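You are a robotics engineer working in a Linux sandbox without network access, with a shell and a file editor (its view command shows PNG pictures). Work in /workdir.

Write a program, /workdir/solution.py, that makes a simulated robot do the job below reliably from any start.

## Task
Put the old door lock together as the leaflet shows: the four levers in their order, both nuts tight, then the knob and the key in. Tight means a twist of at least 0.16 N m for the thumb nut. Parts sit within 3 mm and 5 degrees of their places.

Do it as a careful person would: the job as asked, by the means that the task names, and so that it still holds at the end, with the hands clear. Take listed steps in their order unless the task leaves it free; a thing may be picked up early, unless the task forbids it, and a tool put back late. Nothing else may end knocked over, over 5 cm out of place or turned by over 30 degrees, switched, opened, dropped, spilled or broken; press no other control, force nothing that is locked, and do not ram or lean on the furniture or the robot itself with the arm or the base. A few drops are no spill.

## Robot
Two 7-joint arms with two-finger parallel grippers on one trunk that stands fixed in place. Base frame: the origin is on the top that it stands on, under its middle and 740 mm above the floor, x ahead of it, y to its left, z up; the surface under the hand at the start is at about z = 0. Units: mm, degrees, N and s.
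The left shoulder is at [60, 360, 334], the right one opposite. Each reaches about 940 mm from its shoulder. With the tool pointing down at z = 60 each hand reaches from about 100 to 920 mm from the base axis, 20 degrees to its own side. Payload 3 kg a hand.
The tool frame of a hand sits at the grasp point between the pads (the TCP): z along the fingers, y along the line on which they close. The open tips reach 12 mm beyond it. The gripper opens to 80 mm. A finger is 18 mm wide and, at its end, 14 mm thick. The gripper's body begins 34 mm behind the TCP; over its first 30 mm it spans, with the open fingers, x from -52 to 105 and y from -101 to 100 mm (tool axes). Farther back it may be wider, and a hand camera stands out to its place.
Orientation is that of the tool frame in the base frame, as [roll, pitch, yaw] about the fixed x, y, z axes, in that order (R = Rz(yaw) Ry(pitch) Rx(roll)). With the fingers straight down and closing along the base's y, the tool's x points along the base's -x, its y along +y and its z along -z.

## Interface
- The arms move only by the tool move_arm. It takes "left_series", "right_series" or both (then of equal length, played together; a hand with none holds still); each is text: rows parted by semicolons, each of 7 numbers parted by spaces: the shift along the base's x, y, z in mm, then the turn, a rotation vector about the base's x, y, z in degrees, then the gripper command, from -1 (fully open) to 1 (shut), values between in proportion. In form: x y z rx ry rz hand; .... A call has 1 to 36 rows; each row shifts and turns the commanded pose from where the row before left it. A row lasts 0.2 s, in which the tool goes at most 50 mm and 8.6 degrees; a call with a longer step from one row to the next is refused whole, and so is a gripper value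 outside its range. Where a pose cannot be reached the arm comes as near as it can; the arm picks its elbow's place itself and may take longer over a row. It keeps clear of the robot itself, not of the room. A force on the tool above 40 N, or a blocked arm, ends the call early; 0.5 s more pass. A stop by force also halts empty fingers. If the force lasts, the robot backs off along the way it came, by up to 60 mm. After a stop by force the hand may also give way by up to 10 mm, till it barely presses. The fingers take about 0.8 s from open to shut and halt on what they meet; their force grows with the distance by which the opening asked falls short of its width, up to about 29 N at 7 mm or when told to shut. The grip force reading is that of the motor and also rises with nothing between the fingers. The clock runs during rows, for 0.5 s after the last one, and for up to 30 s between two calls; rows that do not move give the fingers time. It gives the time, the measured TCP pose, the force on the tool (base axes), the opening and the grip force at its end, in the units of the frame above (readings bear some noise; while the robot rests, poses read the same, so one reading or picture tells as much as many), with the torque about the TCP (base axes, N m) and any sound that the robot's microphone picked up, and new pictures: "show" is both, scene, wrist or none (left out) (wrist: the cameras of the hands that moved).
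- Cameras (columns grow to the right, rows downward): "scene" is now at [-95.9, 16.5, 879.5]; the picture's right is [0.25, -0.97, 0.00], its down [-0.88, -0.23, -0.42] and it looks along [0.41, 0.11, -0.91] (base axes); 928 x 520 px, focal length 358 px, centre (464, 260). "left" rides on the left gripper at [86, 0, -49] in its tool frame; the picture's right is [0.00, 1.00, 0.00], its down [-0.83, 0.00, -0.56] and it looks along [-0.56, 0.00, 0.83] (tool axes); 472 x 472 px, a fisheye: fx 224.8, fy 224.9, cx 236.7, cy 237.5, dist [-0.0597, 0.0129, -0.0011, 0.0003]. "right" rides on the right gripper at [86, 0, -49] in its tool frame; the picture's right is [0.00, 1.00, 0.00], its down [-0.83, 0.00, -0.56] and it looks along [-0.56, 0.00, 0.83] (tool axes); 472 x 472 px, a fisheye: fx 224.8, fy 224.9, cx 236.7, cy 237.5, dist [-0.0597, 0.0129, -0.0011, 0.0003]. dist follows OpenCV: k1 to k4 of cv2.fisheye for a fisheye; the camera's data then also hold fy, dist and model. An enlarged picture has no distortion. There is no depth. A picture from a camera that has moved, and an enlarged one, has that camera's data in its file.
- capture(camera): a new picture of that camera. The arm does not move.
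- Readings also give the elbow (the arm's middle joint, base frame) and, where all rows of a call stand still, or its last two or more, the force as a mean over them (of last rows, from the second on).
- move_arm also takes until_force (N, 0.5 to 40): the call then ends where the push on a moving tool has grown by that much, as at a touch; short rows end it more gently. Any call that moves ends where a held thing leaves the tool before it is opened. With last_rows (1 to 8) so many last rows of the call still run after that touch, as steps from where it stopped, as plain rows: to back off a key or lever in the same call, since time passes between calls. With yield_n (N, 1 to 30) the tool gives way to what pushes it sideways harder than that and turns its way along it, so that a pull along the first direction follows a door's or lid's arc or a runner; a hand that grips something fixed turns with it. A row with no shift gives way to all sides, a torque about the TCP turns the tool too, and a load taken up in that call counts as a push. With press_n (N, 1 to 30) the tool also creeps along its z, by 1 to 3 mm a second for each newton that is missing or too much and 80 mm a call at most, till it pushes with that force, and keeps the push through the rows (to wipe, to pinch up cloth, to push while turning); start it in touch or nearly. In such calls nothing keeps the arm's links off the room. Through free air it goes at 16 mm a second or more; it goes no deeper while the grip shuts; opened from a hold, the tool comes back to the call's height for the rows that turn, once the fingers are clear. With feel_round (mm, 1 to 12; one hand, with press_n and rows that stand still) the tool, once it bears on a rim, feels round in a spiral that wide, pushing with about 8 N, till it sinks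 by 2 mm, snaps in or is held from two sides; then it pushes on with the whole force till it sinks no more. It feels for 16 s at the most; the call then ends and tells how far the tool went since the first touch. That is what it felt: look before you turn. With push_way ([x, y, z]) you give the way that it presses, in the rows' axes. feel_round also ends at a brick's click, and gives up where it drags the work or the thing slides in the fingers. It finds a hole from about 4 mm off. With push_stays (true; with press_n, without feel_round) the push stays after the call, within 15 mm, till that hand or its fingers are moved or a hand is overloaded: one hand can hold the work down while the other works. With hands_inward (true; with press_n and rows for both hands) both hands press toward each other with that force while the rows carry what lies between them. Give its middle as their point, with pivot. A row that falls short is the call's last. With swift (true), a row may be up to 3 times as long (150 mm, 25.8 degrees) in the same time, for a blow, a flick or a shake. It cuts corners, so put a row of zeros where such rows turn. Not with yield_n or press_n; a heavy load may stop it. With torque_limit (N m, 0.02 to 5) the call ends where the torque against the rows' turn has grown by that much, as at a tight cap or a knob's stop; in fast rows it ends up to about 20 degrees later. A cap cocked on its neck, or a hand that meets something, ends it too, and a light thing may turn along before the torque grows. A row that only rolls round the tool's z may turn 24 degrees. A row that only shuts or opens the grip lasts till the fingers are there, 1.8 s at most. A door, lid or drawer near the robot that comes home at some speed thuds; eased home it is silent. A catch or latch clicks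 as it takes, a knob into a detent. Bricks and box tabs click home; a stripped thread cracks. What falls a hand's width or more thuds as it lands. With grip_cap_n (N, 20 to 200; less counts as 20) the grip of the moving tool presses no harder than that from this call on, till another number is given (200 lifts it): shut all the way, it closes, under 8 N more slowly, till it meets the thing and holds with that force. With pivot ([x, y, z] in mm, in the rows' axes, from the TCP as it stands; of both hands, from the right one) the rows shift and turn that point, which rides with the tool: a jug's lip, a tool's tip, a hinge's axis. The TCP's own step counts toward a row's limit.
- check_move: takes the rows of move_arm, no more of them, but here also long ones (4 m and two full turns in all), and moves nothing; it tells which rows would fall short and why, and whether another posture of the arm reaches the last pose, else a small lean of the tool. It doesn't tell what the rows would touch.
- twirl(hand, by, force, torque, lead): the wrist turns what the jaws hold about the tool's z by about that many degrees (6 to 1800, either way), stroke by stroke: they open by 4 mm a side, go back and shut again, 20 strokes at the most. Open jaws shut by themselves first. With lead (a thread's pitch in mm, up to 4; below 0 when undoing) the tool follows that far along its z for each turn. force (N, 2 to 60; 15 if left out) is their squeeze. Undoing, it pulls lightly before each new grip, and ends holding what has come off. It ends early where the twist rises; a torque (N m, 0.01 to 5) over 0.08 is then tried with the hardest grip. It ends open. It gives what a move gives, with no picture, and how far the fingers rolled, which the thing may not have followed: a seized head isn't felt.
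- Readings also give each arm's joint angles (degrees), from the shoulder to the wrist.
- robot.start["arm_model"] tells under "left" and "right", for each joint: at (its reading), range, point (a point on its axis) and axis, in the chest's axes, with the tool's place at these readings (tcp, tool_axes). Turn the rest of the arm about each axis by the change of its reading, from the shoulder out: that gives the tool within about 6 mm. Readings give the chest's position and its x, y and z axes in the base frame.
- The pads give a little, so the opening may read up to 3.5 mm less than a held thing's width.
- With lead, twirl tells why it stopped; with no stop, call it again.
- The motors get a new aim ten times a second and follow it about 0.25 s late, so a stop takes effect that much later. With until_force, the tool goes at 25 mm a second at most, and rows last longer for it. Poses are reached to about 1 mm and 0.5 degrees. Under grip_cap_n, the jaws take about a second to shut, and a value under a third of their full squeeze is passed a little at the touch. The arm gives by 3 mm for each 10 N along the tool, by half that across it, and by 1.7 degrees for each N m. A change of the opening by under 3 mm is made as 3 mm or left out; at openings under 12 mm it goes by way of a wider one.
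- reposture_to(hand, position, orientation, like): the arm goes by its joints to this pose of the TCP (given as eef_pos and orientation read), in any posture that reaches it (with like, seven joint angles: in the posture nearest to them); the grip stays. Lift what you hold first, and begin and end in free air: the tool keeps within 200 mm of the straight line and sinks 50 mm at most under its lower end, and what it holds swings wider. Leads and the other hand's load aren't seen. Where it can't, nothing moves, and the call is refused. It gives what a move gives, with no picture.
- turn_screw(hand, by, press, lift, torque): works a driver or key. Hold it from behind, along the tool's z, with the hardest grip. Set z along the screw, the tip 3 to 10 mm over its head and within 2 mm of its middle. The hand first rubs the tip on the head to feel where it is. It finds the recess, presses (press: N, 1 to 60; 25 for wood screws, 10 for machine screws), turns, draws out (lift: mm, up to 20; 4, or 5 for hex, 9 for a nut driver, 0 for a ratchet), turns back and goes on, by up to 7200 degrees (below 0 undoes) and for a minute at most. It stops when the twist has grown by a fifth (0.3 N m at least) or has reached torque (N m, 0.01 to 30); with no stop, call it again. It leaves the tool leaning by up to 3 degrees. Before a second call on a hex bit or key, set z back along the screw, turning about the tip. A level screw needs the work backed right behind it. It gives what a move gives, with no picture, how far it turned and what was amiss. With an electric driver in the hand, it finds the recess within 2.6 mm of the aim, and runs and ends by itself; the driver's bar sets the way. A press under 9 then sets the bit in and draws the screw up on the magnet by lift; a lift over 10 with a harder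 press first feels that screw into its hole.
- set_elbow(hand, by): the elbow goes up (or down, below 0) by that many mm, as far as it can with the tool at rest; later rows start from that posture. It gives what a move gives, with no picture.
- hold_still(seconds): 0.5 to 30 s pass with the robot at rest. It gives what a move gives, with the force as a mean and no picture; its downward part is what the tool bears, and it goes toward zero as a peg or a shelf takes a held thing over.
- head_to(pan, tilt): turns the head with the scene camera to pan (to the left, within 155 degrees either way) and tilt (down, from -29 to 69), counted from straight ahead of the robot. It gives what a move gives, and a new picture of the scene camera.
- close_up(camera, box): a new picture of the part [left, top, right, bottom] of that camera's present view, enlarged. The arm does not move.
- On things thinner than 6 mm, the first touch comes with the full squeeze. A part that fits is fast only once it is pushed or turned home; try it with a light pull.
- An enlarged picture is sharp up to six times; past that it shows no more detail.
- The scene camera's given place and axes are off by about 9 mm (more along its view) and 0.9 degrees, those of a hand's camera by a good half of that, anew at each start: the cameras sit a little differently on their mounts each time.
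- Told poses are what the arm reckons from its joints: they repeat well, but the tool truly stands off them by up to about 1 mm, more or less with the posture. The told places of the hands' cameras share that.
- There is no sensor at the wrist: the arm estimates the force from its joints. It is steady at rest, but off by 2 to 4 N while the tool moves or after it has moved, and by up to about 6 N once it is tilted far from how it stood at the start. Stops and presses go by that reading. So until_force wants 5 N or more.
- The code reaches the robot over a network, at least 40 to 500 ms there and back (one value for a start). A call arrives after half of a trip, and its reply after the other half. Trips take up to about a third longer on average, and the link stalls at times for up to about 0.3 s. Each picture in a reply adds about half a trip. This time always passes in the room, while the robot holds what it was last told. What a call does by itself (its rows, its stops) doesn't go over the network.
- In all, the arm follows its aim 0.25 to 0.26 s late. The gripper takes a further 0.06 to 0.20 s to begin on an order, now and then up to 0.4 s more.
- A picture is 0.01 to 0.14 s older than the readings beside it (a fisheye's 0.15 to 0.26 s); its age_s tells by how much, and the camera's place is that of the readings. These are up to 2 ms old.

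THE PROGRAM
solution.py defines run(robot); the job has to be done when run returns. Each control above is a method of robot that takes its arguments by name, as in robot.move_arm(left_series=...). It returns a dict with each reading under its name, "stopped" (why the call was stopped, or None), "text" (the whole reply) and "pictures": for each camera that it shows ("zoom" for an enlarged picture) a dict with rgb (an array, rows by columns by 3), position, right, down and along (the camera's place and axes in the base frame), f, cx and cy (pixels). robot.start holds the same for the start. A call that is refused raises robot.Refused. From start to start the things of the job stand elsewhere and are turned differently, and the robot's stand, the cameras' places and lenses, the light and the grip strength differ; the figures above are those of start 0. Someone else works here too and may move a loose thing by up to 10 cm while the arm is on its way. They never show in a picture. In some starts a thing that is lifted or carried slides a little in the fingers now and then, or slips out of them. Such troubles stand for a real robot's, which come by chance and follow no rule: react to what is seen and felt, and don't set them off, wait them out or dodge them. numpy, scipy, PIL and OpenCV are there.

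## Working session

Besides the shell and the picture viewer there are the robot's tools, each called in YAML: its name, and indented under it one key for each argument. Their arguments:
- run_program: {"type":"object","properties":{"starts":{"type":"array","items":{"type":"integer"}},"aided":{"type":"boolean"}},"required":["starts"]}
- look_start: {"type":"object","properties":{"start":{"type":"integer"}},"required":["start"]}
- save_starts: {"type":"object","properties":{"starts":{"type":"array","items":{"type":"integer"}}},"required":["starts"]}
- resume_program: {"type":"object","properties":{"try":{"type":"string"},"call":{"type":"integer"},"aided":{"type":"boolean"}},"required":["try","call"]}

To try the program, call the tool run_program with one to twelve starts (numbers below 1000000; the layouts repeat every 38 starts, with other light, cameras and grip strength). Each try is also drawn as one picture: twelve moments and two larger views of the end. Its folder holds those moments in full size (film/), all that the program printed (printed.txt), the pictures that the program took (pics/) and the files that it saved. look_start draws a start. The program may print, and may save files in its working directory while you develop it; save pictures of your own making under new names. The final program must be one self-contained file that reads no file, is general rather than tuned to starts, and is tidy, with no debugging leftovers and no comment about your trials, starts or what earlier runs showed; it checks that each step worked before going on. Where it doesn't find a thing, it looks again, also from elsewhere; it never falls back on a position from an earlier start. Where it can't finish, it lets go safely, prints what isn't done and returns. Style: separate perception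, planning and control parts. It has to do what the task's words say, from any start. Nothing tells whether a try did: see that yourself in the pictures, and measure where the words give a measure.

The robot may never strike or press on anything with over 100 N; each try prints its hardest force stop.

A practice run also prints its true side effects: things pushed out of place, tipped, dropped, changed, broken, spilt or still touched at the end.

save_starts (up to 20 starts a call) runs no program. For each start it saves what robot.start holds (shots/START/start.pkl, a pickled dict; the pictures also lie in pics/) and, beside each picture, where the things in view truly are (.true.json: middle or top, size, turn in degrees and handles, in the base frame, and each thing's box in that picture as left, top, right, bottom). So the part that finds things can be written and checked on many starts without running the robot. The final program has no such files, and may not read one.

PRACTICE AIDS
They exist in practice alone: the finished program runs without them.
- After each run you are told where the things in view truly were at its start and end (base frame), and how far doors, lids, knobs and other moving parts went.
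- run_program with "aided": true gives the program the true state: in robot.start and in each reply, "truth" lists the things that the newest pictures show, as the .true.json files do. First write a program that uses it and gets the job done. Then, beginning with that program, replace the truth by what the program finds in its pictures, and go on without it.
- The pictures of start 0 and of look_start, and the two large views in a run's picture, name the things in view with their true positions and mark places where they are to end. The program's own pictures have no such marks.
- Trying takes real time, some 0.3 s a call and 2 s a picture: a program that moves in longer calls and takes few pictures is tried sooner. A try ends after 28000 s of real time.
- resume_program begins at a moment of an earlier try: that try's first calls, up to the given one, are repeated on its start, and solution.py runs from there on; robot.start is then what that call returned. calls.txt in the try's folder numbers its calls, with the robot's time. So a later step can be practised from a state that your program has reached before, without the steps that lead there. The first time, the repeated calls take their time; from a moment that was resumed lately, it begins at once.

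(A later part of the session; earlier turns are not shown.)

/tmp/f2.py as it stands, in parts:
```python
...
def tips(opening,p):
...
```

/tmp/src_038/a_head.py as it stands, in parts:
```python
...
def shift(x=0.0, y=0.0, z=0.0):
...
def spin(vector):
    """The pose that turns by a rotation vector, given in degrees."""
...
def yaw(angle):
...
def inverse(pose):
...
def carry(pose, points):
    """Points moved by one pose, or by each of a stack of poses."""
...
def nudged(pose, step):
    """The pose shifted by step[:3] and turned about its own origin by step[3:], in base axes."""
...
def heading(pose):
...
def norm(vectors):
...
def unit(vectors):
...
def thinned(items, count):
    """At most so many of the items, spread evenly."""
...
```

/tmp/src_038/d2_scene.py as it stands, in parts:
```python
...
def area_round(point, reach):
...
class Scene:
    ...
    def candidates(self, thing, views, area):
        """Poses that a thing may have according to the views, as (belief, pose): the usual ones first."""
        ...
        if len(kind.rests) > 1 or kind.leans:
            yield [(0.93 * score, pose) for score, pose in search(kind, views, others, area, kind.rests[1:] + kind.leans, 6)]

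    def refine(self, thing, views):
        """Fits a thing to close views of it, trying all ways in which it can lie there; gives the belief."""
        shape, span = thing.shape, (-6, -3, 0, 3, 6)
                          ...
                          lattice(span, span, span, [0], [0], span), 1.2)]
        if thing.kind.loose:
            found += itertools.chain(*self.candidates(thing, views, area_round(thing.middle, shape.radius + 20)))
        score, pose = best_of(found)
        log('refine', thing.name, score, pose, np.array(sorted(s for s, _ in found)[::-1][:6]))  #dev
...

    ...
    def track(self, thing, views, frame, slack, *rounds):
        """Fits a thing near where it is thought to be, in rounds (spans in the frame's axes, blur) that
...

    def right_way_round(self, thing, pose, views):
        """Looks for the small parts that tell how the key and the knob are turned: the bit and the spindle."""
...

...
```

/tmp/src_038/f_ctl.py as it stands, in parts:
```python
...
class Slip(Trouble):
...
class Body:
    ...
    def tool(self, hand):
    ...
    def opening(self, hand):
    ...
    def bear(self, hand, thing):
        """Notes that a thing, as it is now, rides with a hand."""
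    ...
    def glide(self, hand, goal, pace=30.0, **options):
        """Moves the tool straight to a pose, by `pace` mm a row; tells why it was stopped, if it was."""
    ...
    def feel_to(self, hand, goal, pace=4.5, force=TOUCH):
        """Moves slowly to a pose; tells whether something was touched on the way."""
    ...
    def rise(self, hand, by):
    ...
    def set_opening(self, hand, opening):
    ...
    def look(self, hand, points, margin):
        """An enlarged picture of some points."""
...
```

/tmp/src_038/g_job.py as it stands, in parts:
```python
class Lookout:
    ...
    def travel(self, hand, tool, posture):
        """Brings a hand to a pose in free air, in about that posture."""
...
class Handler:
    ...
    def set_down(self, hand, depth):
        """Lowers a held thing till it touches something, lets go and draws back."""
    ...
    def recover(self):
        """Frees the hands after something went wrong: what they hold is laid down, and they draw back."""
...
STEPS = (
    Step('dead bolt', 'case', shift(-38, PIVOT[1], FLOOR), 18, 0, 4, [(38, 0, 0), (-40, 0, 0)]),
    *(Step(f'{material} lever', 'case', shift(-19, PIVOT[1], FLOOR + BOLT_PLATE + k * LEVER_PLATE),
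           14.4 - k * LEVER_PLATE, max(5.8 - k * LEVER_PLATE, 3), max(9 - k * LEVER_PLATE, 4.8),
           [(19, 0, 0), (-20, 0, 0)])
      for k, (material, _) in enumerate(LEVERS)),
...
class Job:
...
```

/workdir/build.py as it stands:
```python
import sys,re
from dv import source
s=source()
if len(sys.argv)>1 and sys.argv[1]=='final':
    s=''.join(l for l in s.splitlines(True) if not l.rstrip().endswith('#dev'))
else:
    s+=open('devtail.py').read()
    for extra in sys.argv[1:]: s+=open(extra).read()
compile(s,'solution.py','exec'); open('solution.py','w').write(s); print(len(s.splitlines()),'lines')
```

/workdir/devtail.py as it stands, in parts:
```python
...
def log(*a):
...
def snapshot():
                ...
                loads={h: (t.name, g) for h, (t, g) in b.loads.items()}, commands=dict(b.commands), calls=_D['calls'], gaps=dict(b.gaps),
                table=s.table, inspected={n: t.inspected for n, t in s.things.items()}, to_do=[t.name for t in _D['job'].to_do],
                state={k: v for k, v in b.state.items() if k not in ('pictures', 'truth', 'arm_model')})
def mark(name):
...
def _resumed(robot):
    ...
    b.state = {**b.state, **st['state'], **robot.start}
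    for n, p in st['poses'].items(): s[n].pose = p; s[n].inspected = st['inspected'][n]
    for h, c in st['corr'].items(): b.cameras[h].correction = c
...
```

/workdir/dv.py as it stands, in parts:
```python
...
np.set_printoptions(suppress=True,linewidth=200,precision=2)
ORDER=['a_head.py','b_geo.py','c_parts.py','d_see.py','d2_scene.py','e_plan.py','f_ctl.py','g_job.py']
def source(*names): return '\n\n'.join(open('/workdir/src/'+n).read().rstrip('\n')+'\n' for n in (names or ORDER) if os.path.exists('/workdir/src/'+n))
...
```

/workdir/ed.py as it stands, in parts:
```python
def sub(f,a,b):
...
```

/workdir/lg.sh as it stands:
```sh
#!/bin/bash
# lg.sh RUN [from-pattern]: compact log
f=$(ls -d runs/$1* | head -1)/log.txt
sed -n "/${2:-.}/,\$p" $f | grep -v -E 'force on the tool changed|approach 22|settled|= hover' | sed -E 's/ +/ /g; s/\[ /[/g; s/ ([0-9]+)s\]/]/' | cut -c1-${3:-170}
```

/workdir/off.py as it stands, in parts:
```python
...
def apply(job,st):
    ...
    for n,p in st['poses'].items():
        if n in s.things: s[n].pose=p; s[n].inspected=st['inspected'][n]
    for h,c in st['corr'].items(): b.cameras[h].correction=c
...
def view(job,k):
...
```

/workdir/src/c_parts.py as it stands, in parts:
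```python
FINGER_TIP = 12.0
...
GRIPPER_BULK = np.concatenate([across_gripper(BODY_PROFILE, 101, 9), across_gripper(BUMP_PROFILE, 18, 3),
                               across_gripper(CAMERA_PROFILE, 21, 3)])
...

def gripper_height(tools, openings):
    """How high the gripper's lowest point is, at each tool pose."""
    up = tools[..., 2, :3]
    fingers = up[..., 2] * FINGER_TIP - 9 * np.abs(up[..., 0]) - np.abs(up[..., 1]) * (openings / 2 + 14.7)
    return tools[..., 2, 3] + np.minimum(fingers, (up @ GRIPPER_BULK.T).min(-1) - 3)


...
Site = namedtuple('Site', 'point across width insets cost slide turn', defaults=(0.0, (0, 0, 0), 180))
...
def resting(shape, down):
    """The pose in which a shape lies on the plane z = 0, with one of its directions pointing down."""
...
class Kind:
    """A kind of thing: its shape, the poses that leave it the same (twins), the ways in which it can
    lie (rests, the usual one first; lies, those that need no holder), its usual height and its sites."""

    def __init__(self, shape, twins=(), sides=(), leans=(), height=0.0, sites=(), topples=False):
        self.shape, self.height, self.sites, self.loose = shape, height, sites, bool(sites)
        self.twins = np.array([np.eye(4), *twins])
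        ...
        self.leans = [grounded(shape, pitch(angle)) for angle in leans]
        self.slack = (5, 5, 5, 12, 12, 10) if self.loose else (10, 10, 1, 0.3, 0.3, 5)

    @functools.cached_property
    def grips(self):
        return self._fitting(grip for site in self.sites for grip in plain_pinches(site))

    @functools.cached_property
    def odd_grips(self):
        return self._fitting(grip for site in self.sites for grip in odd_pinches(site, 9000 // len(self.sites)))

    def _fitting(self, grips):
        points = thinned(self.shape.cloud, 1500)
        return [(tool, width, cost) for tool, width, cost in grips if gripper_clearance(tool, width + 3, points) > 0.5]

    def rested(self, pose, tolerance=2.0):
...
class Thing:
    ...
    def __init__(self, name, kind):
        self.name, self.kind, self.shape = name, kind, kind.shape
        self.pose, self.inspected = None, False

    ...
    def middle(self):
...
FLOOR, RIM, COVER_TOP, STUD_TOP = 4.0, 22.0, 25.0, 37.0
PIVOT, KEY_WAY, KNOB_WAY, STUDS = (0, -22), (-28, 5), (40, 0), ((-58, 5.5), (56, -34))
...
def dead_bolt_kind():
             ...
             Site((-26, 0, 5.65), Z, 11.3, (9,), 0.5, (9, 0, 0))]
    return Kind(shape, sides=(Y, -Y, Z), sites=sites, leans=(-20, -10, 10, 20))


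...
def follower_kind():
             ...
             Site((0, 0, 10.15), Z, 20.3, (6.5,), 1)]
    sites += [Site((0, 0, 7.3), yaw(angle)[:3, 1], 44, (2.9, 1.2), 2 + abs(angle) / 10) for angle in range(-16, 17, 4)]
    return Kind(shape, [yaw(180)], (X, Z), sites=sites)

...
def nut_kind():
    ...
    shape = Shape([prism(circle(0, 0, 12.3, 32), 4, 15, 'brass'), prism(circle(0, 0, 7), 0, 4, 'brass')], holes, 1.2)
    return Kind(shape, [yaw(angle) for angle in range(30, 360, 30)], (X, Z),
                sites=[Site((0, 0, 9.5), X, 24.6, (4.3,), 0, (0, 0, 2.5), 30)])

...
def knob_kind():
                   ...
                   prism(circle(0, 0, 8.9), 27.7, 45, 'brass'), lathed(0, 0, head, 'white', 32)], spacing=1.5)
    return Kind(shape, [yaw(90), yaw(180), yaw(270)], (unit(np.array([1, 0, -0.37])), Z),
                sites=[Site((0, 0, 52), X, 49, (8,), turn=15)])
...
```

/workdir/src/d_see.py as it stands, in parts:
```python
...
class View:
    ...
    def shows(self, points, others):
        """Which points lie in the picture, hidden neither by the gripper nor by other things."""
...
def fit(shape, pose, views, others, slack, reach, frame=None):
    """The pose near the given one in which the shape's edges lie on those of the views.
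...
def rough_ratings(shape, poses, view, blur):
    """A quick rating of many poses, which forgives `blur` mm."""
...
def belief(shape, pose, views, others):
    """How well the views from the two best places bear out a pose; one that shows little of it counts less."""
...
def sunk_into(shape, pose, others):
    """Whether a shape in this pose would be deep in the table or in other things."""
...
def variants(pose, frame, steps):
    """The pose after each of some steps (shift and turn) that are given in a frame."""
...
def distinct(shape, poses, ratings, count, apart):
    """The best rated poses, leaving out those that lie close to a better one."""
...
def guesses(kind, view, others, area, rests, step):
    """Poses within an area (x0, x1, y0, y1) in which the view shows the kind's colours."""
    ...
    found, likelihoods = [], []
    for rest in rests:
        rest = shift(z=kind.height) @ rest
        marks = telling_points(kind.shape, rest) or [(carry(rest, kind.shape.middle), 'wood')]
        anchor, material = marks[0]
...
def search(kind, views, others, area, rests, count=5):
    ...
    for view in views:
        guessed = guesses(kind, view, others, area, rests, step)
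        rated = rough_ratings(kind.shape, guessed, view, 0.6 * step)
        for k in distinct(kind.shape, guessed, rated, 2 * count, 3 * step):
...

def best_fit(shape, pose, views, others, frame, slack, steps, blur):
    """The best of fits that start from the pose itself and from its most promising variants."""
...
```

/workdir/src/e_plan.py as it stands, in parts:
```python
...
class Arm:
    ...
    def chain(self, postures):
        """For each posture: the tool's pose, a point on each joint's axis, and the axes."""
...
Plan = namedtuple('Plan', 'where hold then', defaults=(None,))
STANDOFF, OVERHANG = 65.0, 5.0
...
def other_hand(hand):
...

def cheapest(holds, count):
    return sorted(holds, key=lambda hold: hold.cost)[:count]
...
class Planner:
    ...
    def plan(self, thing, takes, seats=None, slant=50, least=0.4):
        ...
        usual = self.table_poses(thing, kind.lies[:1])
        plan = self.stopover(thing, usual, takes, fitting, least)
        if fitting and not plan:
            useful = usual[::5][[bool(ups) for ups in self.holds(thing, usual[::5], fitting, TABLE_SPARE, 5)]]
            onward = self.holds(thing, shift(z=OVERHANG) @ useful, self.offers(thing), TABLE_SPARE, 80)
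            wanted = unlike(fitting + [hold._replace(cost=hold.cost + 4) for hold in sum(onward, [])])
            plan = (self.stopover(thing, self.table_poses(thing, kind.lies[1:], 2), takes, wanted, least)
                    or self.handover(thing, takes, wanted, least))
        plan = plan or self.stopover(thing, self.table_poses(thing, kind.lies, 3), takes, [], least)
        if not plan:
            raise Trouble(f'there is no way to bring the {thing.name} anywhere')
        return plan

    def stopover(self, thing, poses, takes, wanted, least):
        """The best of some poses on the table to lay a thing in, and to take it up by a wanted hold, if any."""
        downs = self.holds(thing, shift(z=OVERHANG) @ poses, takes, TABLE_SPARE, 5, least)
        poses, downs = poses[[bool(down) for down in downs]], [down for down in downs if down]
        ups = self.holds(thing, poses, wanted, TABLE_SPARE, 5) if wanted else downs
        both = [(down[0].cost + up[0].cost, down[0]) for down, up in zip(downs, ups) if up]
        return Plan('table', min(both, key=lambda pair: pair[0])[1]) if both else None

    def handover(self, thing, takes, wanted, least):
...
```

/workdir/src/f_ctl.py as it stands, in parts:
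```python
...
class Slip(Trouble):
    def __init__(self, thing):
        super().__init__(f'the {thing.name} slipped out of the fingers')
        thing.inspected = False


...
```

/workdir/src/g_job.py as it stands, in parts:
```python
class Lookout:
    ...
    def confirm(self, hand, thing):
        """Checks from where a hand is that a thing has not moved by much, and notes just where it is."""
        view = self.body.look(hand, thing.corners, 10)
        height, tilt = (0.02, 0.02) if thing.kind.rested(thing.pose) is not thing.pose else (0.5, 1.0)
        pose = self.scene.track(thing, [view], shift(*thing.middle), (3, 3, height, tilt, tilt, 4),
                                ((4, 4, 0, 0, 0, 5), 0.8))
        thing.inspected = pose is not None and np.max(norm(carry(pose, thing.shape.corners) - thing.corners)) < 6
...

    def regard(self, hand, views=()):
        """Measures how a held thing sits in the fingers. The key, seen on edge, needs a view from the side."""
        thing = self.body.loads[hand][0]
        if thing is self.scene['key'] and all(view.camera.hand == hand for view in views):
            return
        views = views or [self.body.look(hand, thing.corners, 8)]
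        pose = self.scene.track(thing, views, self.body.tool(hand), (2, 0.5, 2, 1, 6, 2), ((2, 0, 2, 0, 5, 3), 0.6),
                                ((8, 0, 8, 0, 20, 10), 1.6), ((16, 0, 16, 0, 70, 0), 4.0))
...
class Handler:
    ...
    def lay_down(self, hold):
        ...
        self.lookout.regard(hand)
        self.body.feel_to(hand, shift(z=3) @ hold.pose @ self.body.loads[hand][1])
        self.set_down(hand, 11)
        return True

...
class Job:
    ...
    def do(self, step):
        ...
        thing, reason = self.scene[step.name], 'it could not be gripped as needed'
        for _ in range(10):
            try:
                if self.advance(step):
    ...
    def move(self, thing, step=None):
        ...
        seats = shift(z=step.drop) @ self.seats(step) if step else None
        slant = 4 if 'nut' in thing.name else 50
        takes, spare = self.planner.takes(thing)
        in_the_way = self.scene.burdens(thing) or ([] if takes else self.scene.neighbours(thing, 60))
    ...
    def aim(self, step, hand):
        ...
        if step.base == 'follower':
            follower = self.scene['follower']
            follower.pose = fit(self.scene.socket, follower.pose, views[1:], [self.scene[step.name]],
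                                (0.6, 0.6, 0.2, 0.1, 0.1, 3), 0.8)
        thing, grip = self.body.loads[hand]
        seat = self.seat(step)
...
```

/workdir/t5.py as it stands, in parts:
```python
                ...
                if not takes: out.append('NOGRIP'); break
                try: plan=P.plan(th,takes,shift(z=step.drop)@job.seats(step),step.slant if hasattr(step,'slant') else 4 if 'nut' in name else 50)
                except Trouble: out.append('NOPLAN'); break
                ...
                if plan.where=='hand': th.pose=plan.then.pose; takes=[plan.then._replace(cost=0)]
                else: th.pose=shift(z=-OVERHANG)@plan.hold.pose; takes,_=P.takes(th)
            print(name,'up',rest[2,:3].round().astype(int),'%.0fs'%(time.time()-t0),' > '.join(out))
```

```bash
cd /workdir && cat > /tmp/e3.py <<'EOF'
from ed import sub
sub('c_parts.py','44, (2.9, 1.2), 2 + abs(angle) / 10)','44, (3, 1.2), 2 + abs(angle) / 10)')
sub('c_parts.py','unit(np.array([1, 0, -0.37]))','unit(np.array([1, 0, -0.42]))')
sub('c_parts.py','''def gripper_height(tools, openings):
    """How high the gripper's lowest point is, at each tool pose."""
    up = tools[..., 2, :3]
    fingers = up[..., 2] * FINGER_TIP - 9 * np.abs(up[..., 0]) - np.abs(up[..., 1]) * (openings / 2 + 14.7)
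    return tools[..., 2, 3] + np.minimum(fingers, (up @ GRIPPER_BULK.T).min(-1) - 3)
''','''def bulk_height(tools):
    """How far the gripper can be lowered from each tool pose till its body or camera comes near the table."""
    return tools[..., 2, 3] + (tools[..., 2, :3] @ GRIPPER_BULK.T).min(-1) - 3


def gripper_height(tools, openings):
    """The same for the whole gripper, with its fingers."""
    up = tools[..., 2, :3]
    fingers = up[..., 2] * FINGER_TIP - 9 * np.abs(up[..., 0]) - np.abs(up[..., 1]) * (openings / 2 + 14.7)
    return np.minimum(tools[..., 2, 3] + fingers, bulk_height(tools))
''')
sub('e_plan.py','''        plan = self.stopover(thing, usual, takes, fitting, least)
        if fitting and not plan:
            useful = usual[::5][[bool(ups) for ups in self.holds(thing, usual[::5], fitting, TABLE_SPARE, 5)]]
            onward = self.holds(thing, shift(z=OVERHANG) @ useful, self.offers(thing), TABLE_SPARE, 80)
            wanted = unlike(fitting + [hold._replace(cost=hold.cost + 4) for hold in sum(onward, [])])
            plan = (self.stopover(thing, self.table_poses(thing, kind.lies[1:], 2), takes, wanted, least)
                    or self.handover(thing, takes, wanted, least))
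''','''        plan = self.stopover(thing, usual, takes, fitting, least)
        if fitting and not plan:
            useful = usual[::5][[bool(ups) for ups in self.holds(thing, usual[::5], fitting, TABLE_SPARE, 5)]]
            onward = [hold._replace(cost=hold.cost + 4 + abs(tip).sum() / 5) for tip in kind.tips
                      for holds in self.holds(thing, set_over(thing, useful, tip), self.offers(thing), TABLE_SPARE, 80)
                      for hold in holds]
            wanted = unlike(fitting + onward)
            plan = (self.stopover(thing, self.table_poses(thing, kind.lies[1:], 2), takes, wanted, least)
                    or self.handover(thing, takes, wanted, least))
''')
sub('e_plan.py','''        downs = self.holds(thing, shift(z=OVERHANG) @ poses, takes, TABLE_SPARE, 5, least)
        poses, downs = poses[[bool(down) for down in downs]], [down for down in downs if down]
        ups = self.holds(thing, poses, wanted, TABLE_SPARE, 5) if wanted else downs
        both = [(down[0].cost + up[0].cost, down[0]) for down, up in zip(downs, ups) if up]
        return Plan('table', min(both, key=lambda pair: pair[0])[1]) if both else None
''','''        for tip in thing.kind.tips:
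            downs = self.holds(thing, set_over(thing, poses, tip), takes, TABLE_SPARE, 5, least)
            possible, downs = [bool(down) for down in downs], [down for down in downs if down]
            ups = self.holds(thing, poses[possible], wanted, TABLE_SPARE, 5) if wanted else downs
            both = [(down[0].cost + up[0].cost, down[0]) for down, up in zip(downs, ups) if up]
            if both:
                return Plan('table', min(both, key=lambda pair: pair[0])[1])
        return None
''')
sub('e_plan.py','''def cheapest(holds, count):''','''def set_over(thing, poses, tip):
    """The poses from which a thing is let down to lie in these poses, if it is tipped about its own axes."""
    tipped = poses @ spin(tip)
    lowest = carry(tipped, thing.shape.corners)[..., 2].min(-1)
    tipped[:, :3, 3] += carry(poses, thing.shape.middle) - carry(tipped, thing.shape.middle)
    tipped[:, 2, 3] = poses[:, 2, 3] - lowest + OVERHANG
    return tipped


def cheapest(holds, count):''')
sub('c_parts.py','''    lie (rests, the usual one first; lies, those that need no holder), its usual height and its sites."""

    def __init__(self, shape, twins=(), sides=(), leans=(), height=0.0, sites=(), topples=False):
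''','''    lie (rests, the usual one first; lies, those that need no holder), the turns from which it falls
    back when it is laid down (tips), its usual height and its sites."""

    def __init__(self, shape, twins=(), sides=(), leans=(), tips=(), height=0.0, sites=(), topples=False):
''')
sub('c_parts.py','''        self.slack = (5, 5, 5''','''        self.tips = [0 * Z] + [angle * axis for axis in tips for angle in (15, -15)]
        self.slack = (5, 5, 5''')
sub('c_parts.py','sites=sites, leans=(-20, -10, 10, 20))','sites=sites, leans=(-20, -10, 10, 20), tips=[X])')
sub('c_parts.py','return Kind(shape, [yaw(180)], (X, Z), sites=sites)','return Kind(shape, [yaw(180)], (X, Z), sites=sites, tips=[Y])')
sub('c_parts.py','range(30, 360, 30)], (X, Z),\n','range(30, 360, 30)], (X, Z), tips=[Y],\n')
# lay down
sub('g_job.py','''        self.set_down(hand, 11)
''','''        self.set_down(hand, np.clip(bulk_height(self.body.tool(hand)) + 1, 1, 11))
''')
sub('g_job.py','''        self.body.feel_to(hand, shift(z=3) @ hold.pose @ self.body.loads[hand][1])
''','''        self.body.feel_to(hand, shift(z=3) @ hold.pose @ self.body.loads[hand][1])
''')
# handover
sub('g_job.py','''        view = self.body.look(hand, thing.corners, 10)
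        height, tilt =''','''        view = self.body.look(hand, thing.corners, 10)
        if other_hand(hand) in self.body.loads:
            return self.confirm_offered(view, other_hand(hand))
        height, tilt =''')
sub('g_job.py','''    def regard(self, hand, views=()):
        """Measures how a held thing sits in the fingers. The key, seen on edge, needs a view from the side."""
        thing = self.body.loads[hand][0]
        if thing is self.scene['key'] and all(view.camera.hand == hand for view in views):
            return
        views = views or [self.body.look(hand, thing.corners, 8)]
''','''    def confirm_offered(self, view, giver):
        """Notes where a thing is that one hand holds out, as the other one sees it; tells whether it shows."""
        thing = self.body.loads[giver][0]
        own = self.body.look(giver, thing.corners, 8)
        own.blinds, view.blinds = (own.blinds + view.blinds,) * 2
        self.regard(giver, [own, view])
        pose = self.scene.track(thing, [view], shift(*thing.middle), (1.5, 1.5, 1.5, 1.5, 1.5, 1.5),
                                ((2, 2, 2, 0, 0, 0), 0.6), ((5, 5, 5, 4, 4, 4), 1.4))
        if pose is not None:
            thing.pose = pose
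            self.body.bear(giver, thing)
        return pose is not None

    def regard(self, hand, views=()):
        """Measures how a held thing sits in the fingers. Views of the key on edge do not tell that."""
        thing = self.body.loads[hand][0]
        eyes = [view.eye for view in views] or [(self.body.tool(hand) @ self.body.cameras[hand].mount)[:3, 3]]
        if thing is self.scene['key'] and np.abs(unit(eyes - thing.middle) @ thing.pose[:3, 1]).max() < 0.25:
            return
        views = views or [self.body.look(hand, thing.corners, 8)]
''')
# knob upright, follower under the cover
sub('g_job.py',"""        slant = 4 if 'nut' in thing.name else 50
""","""        slant = 4 if 'nut' in thing.name else 20 if thing.name == 'knob' else 50
""")
sub('g_job.py','''            follower = self.scene['follower']
            follower.pose = fit(self.scene.socket, follower.pose, views[1:], [self.scene[step.name]],
                                (0.6, 0.6, 0.2, 0.1, 0.1, 3), 0.8)
''','''            self.scene.sight_follower(views[1:])
''')
sub('d2_scene.py','''    def right_way_round(self''','''    def sight_follower(self, views):
        """Fits the follower to what shows of it in the cover's hole, which holds it to about its middle."""
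        follower, hole = self['follower'], self['cover'].pose @ shift(*KNOB_WAY, FLOOR - RIM)
        follower.pose = fit(self.socket, hole @ yaw(heading(inverse(hole) @ follower.pose)), views, [self['knob']],
                            (0.5, 0.5, 0.2, 0.1, 0.1, 3), 1.0)
        log('follower', inverse(hole) @ follower.pose)  #dev

    def right_way_round(self''')
sub('g_job.py','for _ in range(10):\n            try:','for _ in range(24):\n            try:')
EOF
PYTHONPATH=. python3 /tmp/e3.py; sed -i "s/step.slant if hasattr(step,'slant') else 4 if 'nut' in name else 50/4 if 'nut' in name else 20 if name=='knob' else 50/; s/else: th.pose=shift(z=-OVERHANG)@plan.hold.pose;/else: th.pose=th.kind.rested(shift(z=-OVERHANG)@plan.hold.pose,20);/" t5.py;  N=1 OPENBLAS_NUM_THREADS=1 python3 t5.py 038_start22 267 'dead bolt' follower latch 'first nut' knob key | cut -c1-220
```

```text
dead bolt up [ 0 -1  0] 13s table l <-26 -3 5.7 | 90 0 180> up[ 0 -1  0] > hand r <-24.5 -2.6 5.7 | -90 0 30> up[ 0 -1  1] > table l <-58.7 -0 11.3 | 180 -45 0> up[0 0 1] > seat l <-47.5 0 18.4 | 180 0 180> up[0 0 1]
dead bolt up [0 1 0] 7s hand r <-24.5 2.6 5.7 | 90 0 -30> up[1 1 0] > table l <-58.7 -0 11.3 | 180 -45 0> up[0 0 1] > seat l <-47.5 0 18.4 | 180 0 180> up[0 0 1]
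dead bolt up [ 0  0 -1] 7s hand r <-45.7 0 0 | 0 45 0> up[-1  0  1] > table l <2 0 16.5 | 180 0 180> up[0 0 1] > seat l <-47.5 0 18.4 | 180 0 180> up[0 0 1]
follower up [-1  0  0] 4s table l <-6.4 0 13.7 | 180 45 180> up[0 0 1] > seat l <0 0 17.5 | 180 0 -90> up[0 0 1]
follower up [ 0  0 -1] 9s hand l <0 0 -1.7 | 0 0 0> up[0 1 1] > seat r <0 0 17.5 | 180 0 -90> up[0 0 1]
latch up [ 0 -1  0] 4s hand l <50 -9.5 3.8 | 90 0 180> up[ 0 -1  1] > table r <-26 0 13.3 | 180 0 0> up[0 0 1] > seat r <6 0 13.3 | 180 0 0> up[0 0 1]
latch up [0 1 0] 3s hand r <45 2.5 3.8 | -90 0 135> up[1 0 0] > seat l <6 0 13.3 | 180 0 180> up[0 0 1]
latch up [ 0  0 -1] 3s hand r <-12 0 -5.7 | 0 0 0> up[ 0  1 -1] > seat l <18 0 13.3 | 180 0 180> up[0 0 1]
first nut up [-1  0  0] 3s table l <-6.7 -0 13.4 | 180 -60 0> up[0 0 1] > seat r <0 0 17.2 | 180 0 150> up[0 0 1]
first nut up [ 0  0 -1] 40s table l <-0 -0 1.8 | 0 0 -150> up[ 0  0 -1] > table r <-0 0 1.8 | 0 0 90> up[ 0  0 -1] > table r <-0 0 1.8 | 0 0 90> up[ 0  0 -1] > table r <-0 0 1.8 | 0 0 90> up[ 0  0 -1]
knob up [-1  0  0] 0s seat l <-1 -0.3 55.9 | -180 15 -165> up[0 0 1]
knob up [ 0  0 -1] 22s table r <0 2.8 49.2 | 0 45 -90> up[ 0  0 -1] > table r <0.7 2.7 49.2 | 0 45 -105> up[ 0  0 -1] > table r <0.7 2.7 49.2 | 0 45 -105> up[ 0  0 -1] > table r <0.7 2.7 49.2 | 0 45 -105> up[ 0  0 -1]
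key up [ 0 -1  0] 3s hand l <0 -9.8 30.5 | -90 90 0> up[0 0 1] > seat r <0 0 70.5 | 180 0 0> up[0 0 1]
key up [0 1 0] 1s hand r <0 9.8 30.5 | 90 90 0> up[0 0 1] > seat l <0 0 66.5 | 180 0 180> up[0 0 1]
```

```bash
cd /workdir && cat > /tmp/e4.py <<'EOF'
from ed import sub
sub('c_parts.py','''    lie (rests, the usual one first; lies, those that need no holder), the turns from which it falls
    back when it is laid down (tips), its usual height and its sites."""

    def __init__(self, shape, twins=(), sides=(), leans=(), tips=(), height=0.0, sites=(), topples=False):
        self.shape, self.height, self.sites, self.loose = shape, height, sites, bool(sites)
''','''    lie (rests, the usual one first; lies, those that need no holder), how far it may be tipped and
    still falls back into the usual one (sway), its usual height and its sites."""

    def __init__(self, shape, twins=(), sides=(), leans=(), sway=0, height=0.0, sites=(), topples=False):
        self.shape, self.sway, self.height, self.sites, self.loose = shape, sway, height, sites, bool(sites)
''')
sub('c_parts.py','''        self.tips = [0 * Z] + [angle * axis for axis in tips for angle in (15, -15)]
''','')
sub('c_parts.py',', tips=[X])',', sway=15)')
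sub('c_parts.py','sites=sites, tips=[Y])','sway=15, sites=sites)')
sub('c_parts.py','''(X, Z), tips=[Y],
                sites=[Site((0, 0, 9.5), X, 24.6, (4.3,), 0, (0, 0, 2.5), 30)])''','''(X, Z), sway=15,
                sites=[Site((0, 0, 9.5), X, 24.6, (4.3,), 0, (0, 0, 2.5), 30), Site((0, 0, 5.5), X, 24.6, (4,), 4, turn=90)])''')
sub('e_plan.py','''def set_over(thing, poses, tip):''','''def tips(most):
    """Turns about a thing's x and y axes by up to an angle, the smallest first."""
    return [0 * Z] + [side * angle * axis for angle in range(15, most + 1, 15) for axis in (Y, X) for side in (1, -1)]


def set_over(thing, poses, tip):''')
sub('e_plan.py','plan = self.stopover(thing, usual, takes, fitting, least)','plan = self.stopover(thing, usual, takes, fitting, least, kind.sway)')
sub('e_plan.py','for tip in kind.tips\n','for tip in tips(kind.sway)\n')
sub('e_plan.py','''            plan = (self.stopover(thing, self.table_poses(thing, kind.lies[1:], 2), takes, wanted, least)
                    or self.handover(thing, takes, wanted, least))
''','''            others = self.table_poses(thing, kind.lies[1:], 2)
            plan = (self.stopover(thing, others, takes, wanted, least, 15) or self.handover(thing, takes, wanted, least)
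                    or self.stopover(thing, others, takes, wanted, least, 30))
''')
sub('e_plan.py','def stopover(self, thing, poses, takes, wanted, least):','def stopover(self, thing, poses, takes, wanted, least, sway=0):')
sub('e_plan.py','for tip in thing.kind.tips:','for tip in tips(sway):')
EOF
PYTHONPATH=. python3 /tmp/e4.py; N=1 OPENBLAS_NUM_THREADS=1 python3 t5.py 038_start22 267 follower 'first nut' knob | cut -c1-220; cat resume.py | head -30
```

```text
follower up [-1  0  0] 5s table l <-7.8 -0 11.8 | 180 -60 0> up[0 0 1] > seat l <0 0 17.5 | 180 0 -90> up[0 0 1]
follower up [ 0  0 -1] 15s hand r <-0 0 6.5 | 0 0 90> up[ 0  1 -1] > seat l <0 0 16.3 | 180 0 180> up[0 0 1]
first nut up [-1  0  0] 19s table r <-7.7 -0 9.5 | -0 90 0> up[-1  0  0] > table r <-5.4 -0 14.9 | -180 45 -180> up[0 0 1] > seat r <0 0 17.2 | -180 0 -120> up[0 0 1]
first nut up [ 0  0 -1] 18s table l <-4 -0 -1.4 | 0 -30 -180> up[-1  0  0] > table l <-6.7 -0 13.4 | 180 -60 0> up[0 0 1] > seat r <0 0 17.2 | 180 0 150> up[0 0 1]
knob up [-1  0  0] 0s seat l <-1 -0.3 55.9 | -180 15 -165> up[0 0 1]
knob up [ 0  0 -1] 13s table l <-2.8 -0 49.2 | 0 45 0> up[-1  0  0] > table r <-3.5 -0 54 | 180 -60 0> up[0 0 1] > seat l <0 0 56 | -180 0 -165> up[0 0 1]
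# resume.py RUN CALL [extra.py]: builds a dev solution that goes on from the state saved at that call
import sys,glob,pickle,base64,os,subprocess
run=glob.glob('runs/'+sys.argv[1]+'*')[0]; f=sorted(glob.glob(run+'/state_%03d_*'%int(sys.argv[2])))[0]
st=pickle.load(open(f,'rb')); start=pickle.load(open(run+'/start.pkl','rb'))
for p in start['pictures'].values(): p.pop('rgb',None)
def plain(o):
    import numpy as np
    if isinstance(o,np.ndarray): return {'__a':o.tolist()}
    if isinstance(o,np.generic): return o.item()
    if isinstance(o,dict): return {k:plain(v) for k,v in o.items()}
    if isinstance(o,(list,tuple)): return [plain(v) for v in o]
    return o
open('/tmp/res_extra.py','w').write('\n_SAVED = %r\n'%base64.b64encode(pickle.dumps(plain((st,start)))).decode())
subprocess.run(['python3','build.py','/tmp/res_extra.py']+sys.argv[3:]); print(run,f)
```

```bash
cd /workdir && cat > /tmp/e5.py <<'EOF'
from ed import sub
sub('d_see.py','''    for rest in rests:
        rest = shift(z=kind.height) @ rest
        marks =''','''    for rest in rests:
        marks =''')
sub('d_see.py','''        guessed = guesses(kind, view, others, area, rests, step)
''','''        guessed = guesses(kind, view, others, area, shift(z=kind.height) @ np.array(rests), step)
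''')
sub('d_see.py','''def best_fit(shape, pose''','''class Relief:
    """How high the table and the things on it reach round an area."""
    CELL = 3.0

    def __init__(self, things, area):
        self.corner = np.array(area[::2]) - 100.0
        self.size = ((np.array(area[1::2]) + 100 - self.corner) / self.CELL).astype(int)
        heights = np.zeros(self.size, np.float32)
        for thing in things:
            points = carry(thing.pose, thing.shape.cloud)
            points = points[points[:, 2] < 70]
            np.maximum.at(heights, self._cells(points), points[:, 2])
        self.most, self.least = cv2.dilate(heights, np.ones((5, 5))), cv2.erode(heights, np.ones((5, 5)))

    def _cells(self, points):
        return tuple(np.moveaxis(np.clip((points[..., :2] - self.corner) // self.CELL, 0, self.size - 1).astype(int), -1, 0))

    def misfit(self, shape, poses):
        """How far a shape in each pose would float, or be sunk in."""
        points = carry(poses, np.concatenate([thinned(shape.corners, 16), thinned(shape.cloud, 24)]))
        cells, heights = self._cells(points), points[..., 2]
        return np.maximum((heights - self.most[cells]).min(1), (self.least[cells] - heights).max(1)).clip(0)


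def search_fallen(kind, views, others, area):
    """The same for a thing that may lie any way up, on or against anything."""
    shape, relief, random = kind.shape, Relief(others, area), np.random.default_rng(0)
    step, seeds = np.clip(shape.radius / 10, 3, 7), []
    for view, height in itertools.product(views, np.arange(0, relief.most.max() + 6, 12)):
        for rests in np.array_split(kind.tumbles, len(kind.tumbles) // 12 + 1):
            poses = guesses(kind, view, others, area, shift(z=height) @ rests, step)
            poses = poses[relief.misfit(shape, poses) < 7][:12000]
            seeds.append(poses[distinct(shape, poses, rough_ratings(shape, poses, view, 0.7 * step), 40, 2 * step)])
    poses = np.concatenate(seeds)
    for count, spread in ((1200, 1.0), (400, 0.8), (200, 0.6), (100, 0.4), (50, 0.3), (25, 0.2)) if len(poses) else ():
        def rated(poses):
            ratings = np.sort([rough_ratings(shape, poses, view, 0.7 * step * spread) for view in views], 0)
            return ratings[-2:].mean(0) - 0.02 * relief.misfit(shape, poses)

        poses = poses[distinct(shape, poses, rated(poses), count, 2 * step * spread)]
        steps = random.normal(size=(24000 // count, 6)) * spread * [step, step, 5, 10, 10, 10]
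        steps[0] = 0
        tried = np.array([variants(pose, shift(*carry(pose, shape.middle)), steps) for pose in poses])
        poses = tried[np.arange(len(poses)), rated(tried.reshape(-1, 4, 4)).reshape(len(poses), -1).argmax(1)]
    fits = [fit(shape, pose, views, others, kind.slack, 2) for pose in poses[:14]]
    return [(belief(shape, pose, views, others) - 0.02 * relief.misfit(shape, pose[None])[0], pose)
            for pose in fits if not sunk_into(shape, pose, others)]


def best_fit(shape, pose''')
sub('c_parts.py','''    def _fitting(self, grips):''','''    @functools.cached_property
    def tumbles(self):
        """Poses on the plane z = 0 with each side down in turn; of those that look the same, one."""
        downs = []
        for k in range(70):
            height, angle = (2 * k + 1) / 70 - 1, 2.4 * k
            down = np.array([np.cos(angle), np.sin(angle), 0]) * np.sqrt(1 - height ** 2) + height * Z
            if all(norm(self.twins[1:, :3, :3] @ down - other).min(initial=2) > 0.25 for other in downs):
                downs.append(down)
        return np.array([resting(self.shape, down) for down in downs])

    def _fitting(self, grips):''')
sub('c_parts.py','self.pose, self.inspected = None, False','self.pose, self.inspected, self.fallen = None, False, False')
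sub('f_ctl.py','        thing.inspected = False\n','        thing.inspected, thing.fallen = False, True\n')
sub('d2_scene.py','''kind.rests[1:] + kind.leans, 6)]
''','''kind.rests[1:] + kind.leans, 6)]
        if thing.fallen:
            yield [(0.93 * score, pose) for score, pose in search_fallen(kind, views, others, area)]
''')
sub('d2_scene.py','''        if thing.kind.loose:
            found += itertools.chain(*self.candidates(thing, views, area_round(thing.middle, shape.radius + 20)))
''','''        for more in self.candidates(thing, views, area_round(thing.middle, shape.radius + 20)) if thing.kind.loose else ():
            found += more
''')
EOF
PYTHONPATH=. python3 /tmp/e5.py; grep -n "def distinct" -A10 src/d_see.py | head -3; cat > /tmp/drop.py <<'EOF'
# test harness: lets each part fall once over or near the lock
_insert = Job.insert
_rng = None
_dropped = set()
def _dropping_insert(self, step, hold):
    global _rng
    if _rng is None: _rng = np.random.default_rng(int(abs(self.scene['case'].pose[0, 3] * 1000 + self.scene['case'].pose[1, 3] * 77)))
    if step.name in _dropped or step.name not in DROP: return _insert(self, step, hold)
    _dropped.add(step.name)
    b, hand, thing = self.body, hold.hand, self.scene[step.name]
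    self.lookout.travel(hand, shift(z=STANDOFF) @ hold.pose @ hold.grip, hold.posture)
    off = _rng.normal(size=2) * _rng.choice([4, 25])
    b.glide(hand, nudged(b.tool(hand), np.array([*off, -_rng.uniform(0, 20), *(_rng.normal(size=3) * 6)])))
    b.loads.pop(hand); w = b.opening(hand)
    b.set_opening(hand, min(w + 8, 80)); b.rise(hand, 10); b.set_opening(hand, 0)
    log('FAKE DROP', step.name, off); mark('dropped')
    raise Slip(thing)
Job.insert = _dropping_insert
DROP = [s.name for s in STEPS]
_do = Job.do
def _going_on(self, step):
    try: _do(self, step)
    except Trouble as t: log('GAVE UP', step.name, t); self.handler.recover()
Job.do = _going_on
EOF
sed -i "s/inspected={n: t.inspected for n, t in s.things.items()},/inspected={n: t.inspected for n, t in s.things.items()}, fallen=[n for n, t in s.things.items() if t.fallen],/; s/s\[n\].inspected = st\['inspected'\]\[n\]/s[n].inspected = st['inspected'][n]; s[n].fallen = n in st.get('fallen', ())/" devtail.py; sed -i "s/s\[n\].inspected=st\['inspected'\]\[n\]/s[n].inspected=st['inspected'][n]; s[n].fallen=n in st.get('fallen',())/" off.py; cp /tmp/drop.py drop.py
./lg.sh 037_start22 "===== key" 150 | grep -v -E 'track|place |approach|flat' | head -30
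```

```text
287:def distinct(shape, poses, ratings, count, apart):
288-    """The best rated poses, leaving out those that lie close to a better one."""
289-    order = np.argsort(-ratings)[:3000]
[620 v223] ===== key
[620 v223] sits? key [91.8 -364.03 -10.98 2.69 0.16 17.79]
[620 v223] plan key seat right <0.0 0.0 70.5 | 180.0 0.0 0.0> 0.82 0.86 [-13.22 8.71 1.91 155.91 9.31 16.68 -127.97] [44.13 8.03 0.1 154.52 0.45 16.99
[629 v225] gap 4.70 4.70
[630 v225] then seat <0.0 0.0 70.5 | 180.0 0.0 0.0> <353.7 -73.8 17.1 | 0.2 0.4 -90.1>
[643 v233] aim [0.43 -1.15 -30.6 0.87 -0.44 0.31] grip <1.4 0.0 70.1 | -179.9 1.2 -0.1>
[650 v233] press [0.37 0.75 1.7 0.12 -0.27 -0.23] [4.3, 5.1, 4.1]
[651 v233] felt [3.77 -3.55 0.3 0.22 -0.07 -0.02] [-0.8, 7.1, 7.1]
[658 v236] sits? key [1.13 -1.78 -0.03 4.06 1.29 0.7 ]
[662 v239] sits? key [1.14 -2.39 -0.12 4.52 1.34 0.52]
[666 v241] refine key 0.59 <354.7 -74.6 18.9 | 0.8 -4.2 90.7> [0.59 0.58 0.35 0. 0. ]
[666 v241] sits? key [0.45 -5.17 2.29 -1.14 7.24 -178.74]
[666 v241] plan key seat left <0.0 0.0 70.5 | 180.0 0.0 0.0> 0.81 2.76 [57.47 22.23 -1.13 128.29 -2.05 33.45 -31.05] [38.31 21.87 16.2 131.97 -13.64 2
[679 v243] gap 4.70 4.70
[680 v243] then seat <-0.0 0.0 70.5 | 180.0 0.0 0.0> <354.9 -71.8 16.5 | 0.1 0.5 -90.3>
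[688 v247] aim [0.09 -0.95 -30.37 0.13 0.2 0.3 ] grip <-0.0 0.0 70.5 | 180.0 0.0 0.0>
[695 v247] press [0.41 -0.45 16.67 -0.13 -0.2 -0.3 ] [-3.0, 0.1, -2.1]
[696 v247] felt [-2.09 -2.35 15.57 -0.63 -0.3 0.2 ] [-1.2, -2.9, 4.0]
[699 v249] aim [3.55 1. -27.36 0.69 0.48 0.37] grip <-0.0 0.0 70.5 | 180.0 0.0 0.0>
[706 v249] press [0.05 -0.9 15.66 0.01 0.12 0.13] [-1.8, -1.5, -0.3]
[707 v249] felt [-0.35 -3.2 15.16 0.41 0.01 -1.17] [-1.6, 3.4, 6.6]
[710 v251] aim [1.63 3.98 -26.08 -0.38 -0.02 0.27] grip <-0.0 0.0 70.5 | 180.0 0.0 0.0>
[715 v251] press [0.47 -0.58 14.68 0.08 0.22 -0.27] [-2.2, -0.2, -1.4]
[716 v251] felt [-0.63 -2.68 13.98 0.18 -0.08 -0.47] [-0.8, 2.1, 4.3]
[719 v253] aim [2. 3.1 -27.01 -0.17 0.05 -0.07] grip <-0.0 0.0 70.5 | 180.0 0.0 0.0>
[726 v253] press [0.1 -0.5 14.21 -0.13 0.15 -0.02] [-1.7, -1.6, 0.6]
[727 v253] felt [0.2 -2.8 13.31 0.07 0.15 -1.02] [-2.1, 3.4, 5.7]
[730 v255] aim [0.73 3.53 -27.24 -0.16 -0.06 0.06] grip <-0.0 0.0 70.5 | 180.0 0.0 0.0>
[733 v255] press [-0.03 -0.83 13.44 0.16 0.06 -0.06] [-2.6, -0.9, -1.2]
[734 v255] felt [-2.63 -2.13 12.44 -0.44 -0.23 -1.26] [0.7, -2.7, 4.2]
```

```bash
cd /workdir && echo "DROP = ['cover','first nut','second nut','knob','key']" > /tmp/x.py && python3 resume.py 038_start3 298 drop.py /tmp/x.py
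```

```text
2544 lines
runs/038_start3 runs/038_start3/state_298_latch.pkl
```

resume_program:
  try: "runs/038_start3"
  call: 298
  aided: true

```text
start 3: the program ran to its end; ended at 6325 s after 2483 calls; force stops 2, the hardest at 102 N; side effects: none; picture: runs/039_start3/film.png
truly, at the start (base frame, mm): dead bolt middle [304.0, 68.0, 25.0], turned -164.0 degrees; brass lock lever middle [319.0, 189.0, 16.0], turned 9.0 degrees; steel lock lever middle [336.0, 91.0, 16.0], turned 9.0 degrees; copper lock lever middle [311.0, 239.0, 16.0], turned 9.0 degrees; black lock lever middle [328.0, 140.0, 16.0], turned 9.0 degrees; latch bolt middle [230.0, 185.0, 14.0], turned -44.0 degrees; brass follower middle [486.0, -110.0, 11.0], turned 41.0 degrees; lock cover middle [127.0, -533.0, 9.0], turned 79.0 degrees; white door knob middle [203.0, -221.0, 33.0], turned -42.0 degrees; iron door key middle [330.0, -540.0, 43.0], turned -109.0 degrees; thumb nut middle [432.0, -646.0, 8.0], turned 8.0 degrees; thumb nut middle [516.0, -444.0, 8.0], turned 97.0 degrees; knob block middle [346.0, -494.0, 13.0], turned -109.0 degrees; leaflet middle [636.0, -193.0, 133.0], turned -90.0 degrees; lock parts board middle [334.0, 116.0, 8.0], turned -81.0 degrees; lock case middle [350.0, -200.0, 30.0], turned -90.0 degrees
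truly, at the end (base frame, mm): dead bolt middle [327.0, -162.0, 24.0], turned -89.0 degrees; brass lock lever middle [327.0, -180.0, 20.0], turned -89.0 degrees; steel lock lever middle [327.0, -180.0, 23.0], turned -89.0 degrees; copper lock lever middle [327.0, -180.0, 25.0], turned -89.0 degrees; black lock lever middle [327.0, -181.0, 28.0], turned -92.0 degrees; latch bolt middle [374.0, -184.0, 22.0], turned -90.0 degrees; brass follower middle [349.0, -240.0, 27.0], turned -90.0 degrees; lock cover middle [345.0, -192.0, 57.0], turned -101.0 degrees; white door knob middle [490.0, 320.0, 33.0], turned 150.0 degrees; iron door key middle [151.0, -122.0, 3.0], turned 60.0 degrees; thumb nut middle [470.0, 20.0, 8.0], turned 88.0 degrees; thumb nut middle [490.0, 100.0, 8.0], turned -97.0 degrees
```

```bash
cd /workdir; ./lg.sh 039 . 150 | grep -v -E 'track|place |approach|flat|candidate|spindle|^ \[|gap ' | sed -E 's/(plan \w+ ?\w* \w+ \w+ <[^>]*>).*/\1/' | head -64
```

```text
[298 v0] ===== latch (128 MB)
[298 v0] sits? latch [-143.33 366.75 -8.36 -37.67 84.41 33.71]
[298 v0] plan latch hand right <50.0 -9.5 3.8 | -90.0 0.0 0.0>
[312 v3] then hand <49.9 -8.7 3.8 | -90.3 -0.0 1.5> <337.6 -1.1 293.4 | -50.7 -14.5 -105.0>
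[330 v9] then seat <-26.0 -0.0 12.9 | -178.8 0.5 0.0> <377.2 -181.8 16.8 | -0.0 0.1 -90.0>
[339 v13] aim [-0. -0.72 -27.37 -0.06 0.78 -0.07] grip <-25.9 0.3 12.8 | -179.9 0.4 -0.2>
[346 v13] press [0.6 -0.28 0.67 -0.34 -0.08 0.08] [-0.1, 0.6, 3.3]
[350 v15] sits? latch [0.4 0.04 0.84 -0.9 0.78 0.07]
[350 v15] ===== cover (250 MB)
[357 v18] sits? black lever [0. -0.46 -0.04 -0.22 3.28 -1.2 ]
[361 v21] sits? follower [-0.12 -0.3 -0.09 -1.02 -0.66 -0.31]
[361 v21] sits? cover [-222.2 -333.52 -34.83 -0.25 0.14 168.8 ]
[361 v21] plan cover seat right <-2.6 -0.0 20.3 | 180.0 -40.6 0.0>
[372 v24] then seat <-2.6 0.1 20.0 | -180.0 -40.8 -0.1> <349.4 -199.4 34.8 | 0.2 -0.1 -89.9>
[378 v24] FAKE DROP cover [-1.57 6.59]
[378 v24] ===== dropped (250 MB)
[378 v24] TROUBLE the cover slipped out of the fingers
[387 v28] refine cover 0.89 <346.5 -192.4 51.0 | -168.4 -2.1 81.1> [0.89 0.8 0.8 0.8 0.8 0.8 ]
[387 v28] sits? cover [-4.6 7.53 -1.63 -175.63 13.26 17.37]
[387 v28] TROUBLE there is no way to grip the cover
[391 v30] refine cover 0.88 <346.6 -192.4 51.1 | -168.3 -2.2 81.0> [0.88 0.79 0.79 0.79 0.79 0.79]
[391 v30] sits? cover [-4.49 7.62 -1.53 -175.47 13.35 17.42]
[391 v30] TROUBLE there is no way to grip the cover
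[395 v32] refine cover 0.90 <346.3 -192.3 51.0 | -168.4 -2.1 81.1> [0.9 0.8 0.8 0.8 0.8 0.8]
[395 v32] sits? cover [-4.8 7.69 -1.68 -175.57 13.18 17.3 ]
[395 v32] TROUBLE there is no way to grip the cover
[399 v34] refine cover 0.88 <346.5 -192.5 50.8 | -168.1 -2.2 80.9> [0.88 0.79 0.79 0.79 0.79 0.79]
[399 v34] sits? cover [-4.62 7.53 -1.84 -175.37 13.52 17.7 ]
[399 v34] TROUBLE there is no way to grip the cover
[403 v36] refine cover 0.88 <346.3 -192.1 50.7 | -168.2 -2.1 81.1> [0.88 0.79 0.79 0.79 0.75 0.75]
[403 v36] sits? cover [-4.86 7.86 -1.9 -175.54 13.22 17.61]
[403 v36] TROUBLE there is no way to grip the cover
[407 v38] refine cover 0.90 <346.5 -192.4 51.0 | -168.2 -2.3 80.9> [0.9 0.8 0.8 0.8 0.8 0.8]
[407 v38] sits? cover [-4.66 7.65 -1.63 -175.35 13.51 17.56]
[407 v38] TROUBLE there is no way to grip the cover
[411 v40] refine cover 0.85 <346.3 -192.4 50.5 | -168.3 -2.3 81.1> [0.85 0.76 0.76 0.76 0.76 0.76]
[411 v40] sits? cover [-4.82 7.64 -2.11 -175.4 13.19 17.42]
[411 v40] TROUBLE there is no way to grip the cover
[415 v42] refine cover 0.87 <346.3 -192.5 50.6 | -168.2 -2.3 80.9> [0.87 0.78 0.78 0.78 0.78 0.78]
[415 v42] sits? cover [-4.8 7.58 -2.03 -175.26 13.56 17.59]
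[415 v42] TROUBLE there is no way to grip the cover
[419 v44] refine cover 0.88 <346.4 -192.2 50.7 | -168.4 -2.2 81.1> [0.88 0.79 0.79 0.79 0.79 0.79]
[419 v44] sits? cover [-4.76 7.75 -1.95 -175.55 13.24 17.25]
[419 v44] TROUBLE there is no way to grip the cover
[423 v46] refine cover 0.89 <346.5 -192.3 50.9 | -168.4 -2.4 80.9> [0.89 0.8 0.8 0.8 0.8 0.8 ]
[423 v46] sits? cover [-4.6 7.69 -1.73 -175.28 13.54 17.27]
[423 v46] TROUBLE there is no way to grip the cover
[427 v48] refine cover 0.90 <346.6 -192.3 50.9 | -168.4 -2.2 81.1> [0.9 0.81 0.81 0.81 0.81 0.81]
[427 v48] sits? cover [-4.53 7.7 -1.72 -175.53 13.21 17.26]
[427 v48] TROUBLE there is no way to grip the cover
[431 v50] refine cover 0.90 <346.6 -192.5 51.0 | -168.3 -2.2 80.9> [0.9 0.81 0.81 0.81 0.81 0.81]
[431 v50] sits? cover [-4.53 7.54 -1.68 -175.41 13.49 17.4 ]
[431 v50] TROUBLE there is no way to grip the cover
[435 v52] refine cover 0.89 <346.2 -192.1 50.9 | -168.4 -2.2 81.1> [0.89 0.8 0.8 0.8 0.8 0.8 ]
[435 v52] sits? cover [-4.87 7.91 -1.73 -175.47 13.29 17.2 ]
[435 v52] TROUBLE there is no way to grip the cover
[439 v54] refine cover 0.88 <346.8 -192.1 51.2 | -168.4 -2.3 80.9> [0.88 0.78 0.78 0.78 0.78 0.78]
[439 v54] sits? cover [-4.29 7.9 -1.39 -175.33 13.5 17.29]
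[439 v54] TROUBLE there is no way to grip the cover
[443 v56] refine cover 0.87 <346.5 -192.1 50.7 | -168.6 -2.3 81.1> [0.87 0.79 0.79 0.78 0.78 0.78]
[443 v56] sits? cover [-4.62 7.89 -1.91 -175.48 13.27 17.01]
[443 v56] TROUBLE there is no way to grip the cover
[447 v58] refine cover 0.89 <346.4 -192.2 50.6 | -168.3 -2.4 80.8> [0.89 0.8 0.8 0.8 0.8 0.8 ]
[447 v58] sits? cover [-4.71 7.81 -2.05 -175.27 13.59 17.41]
```

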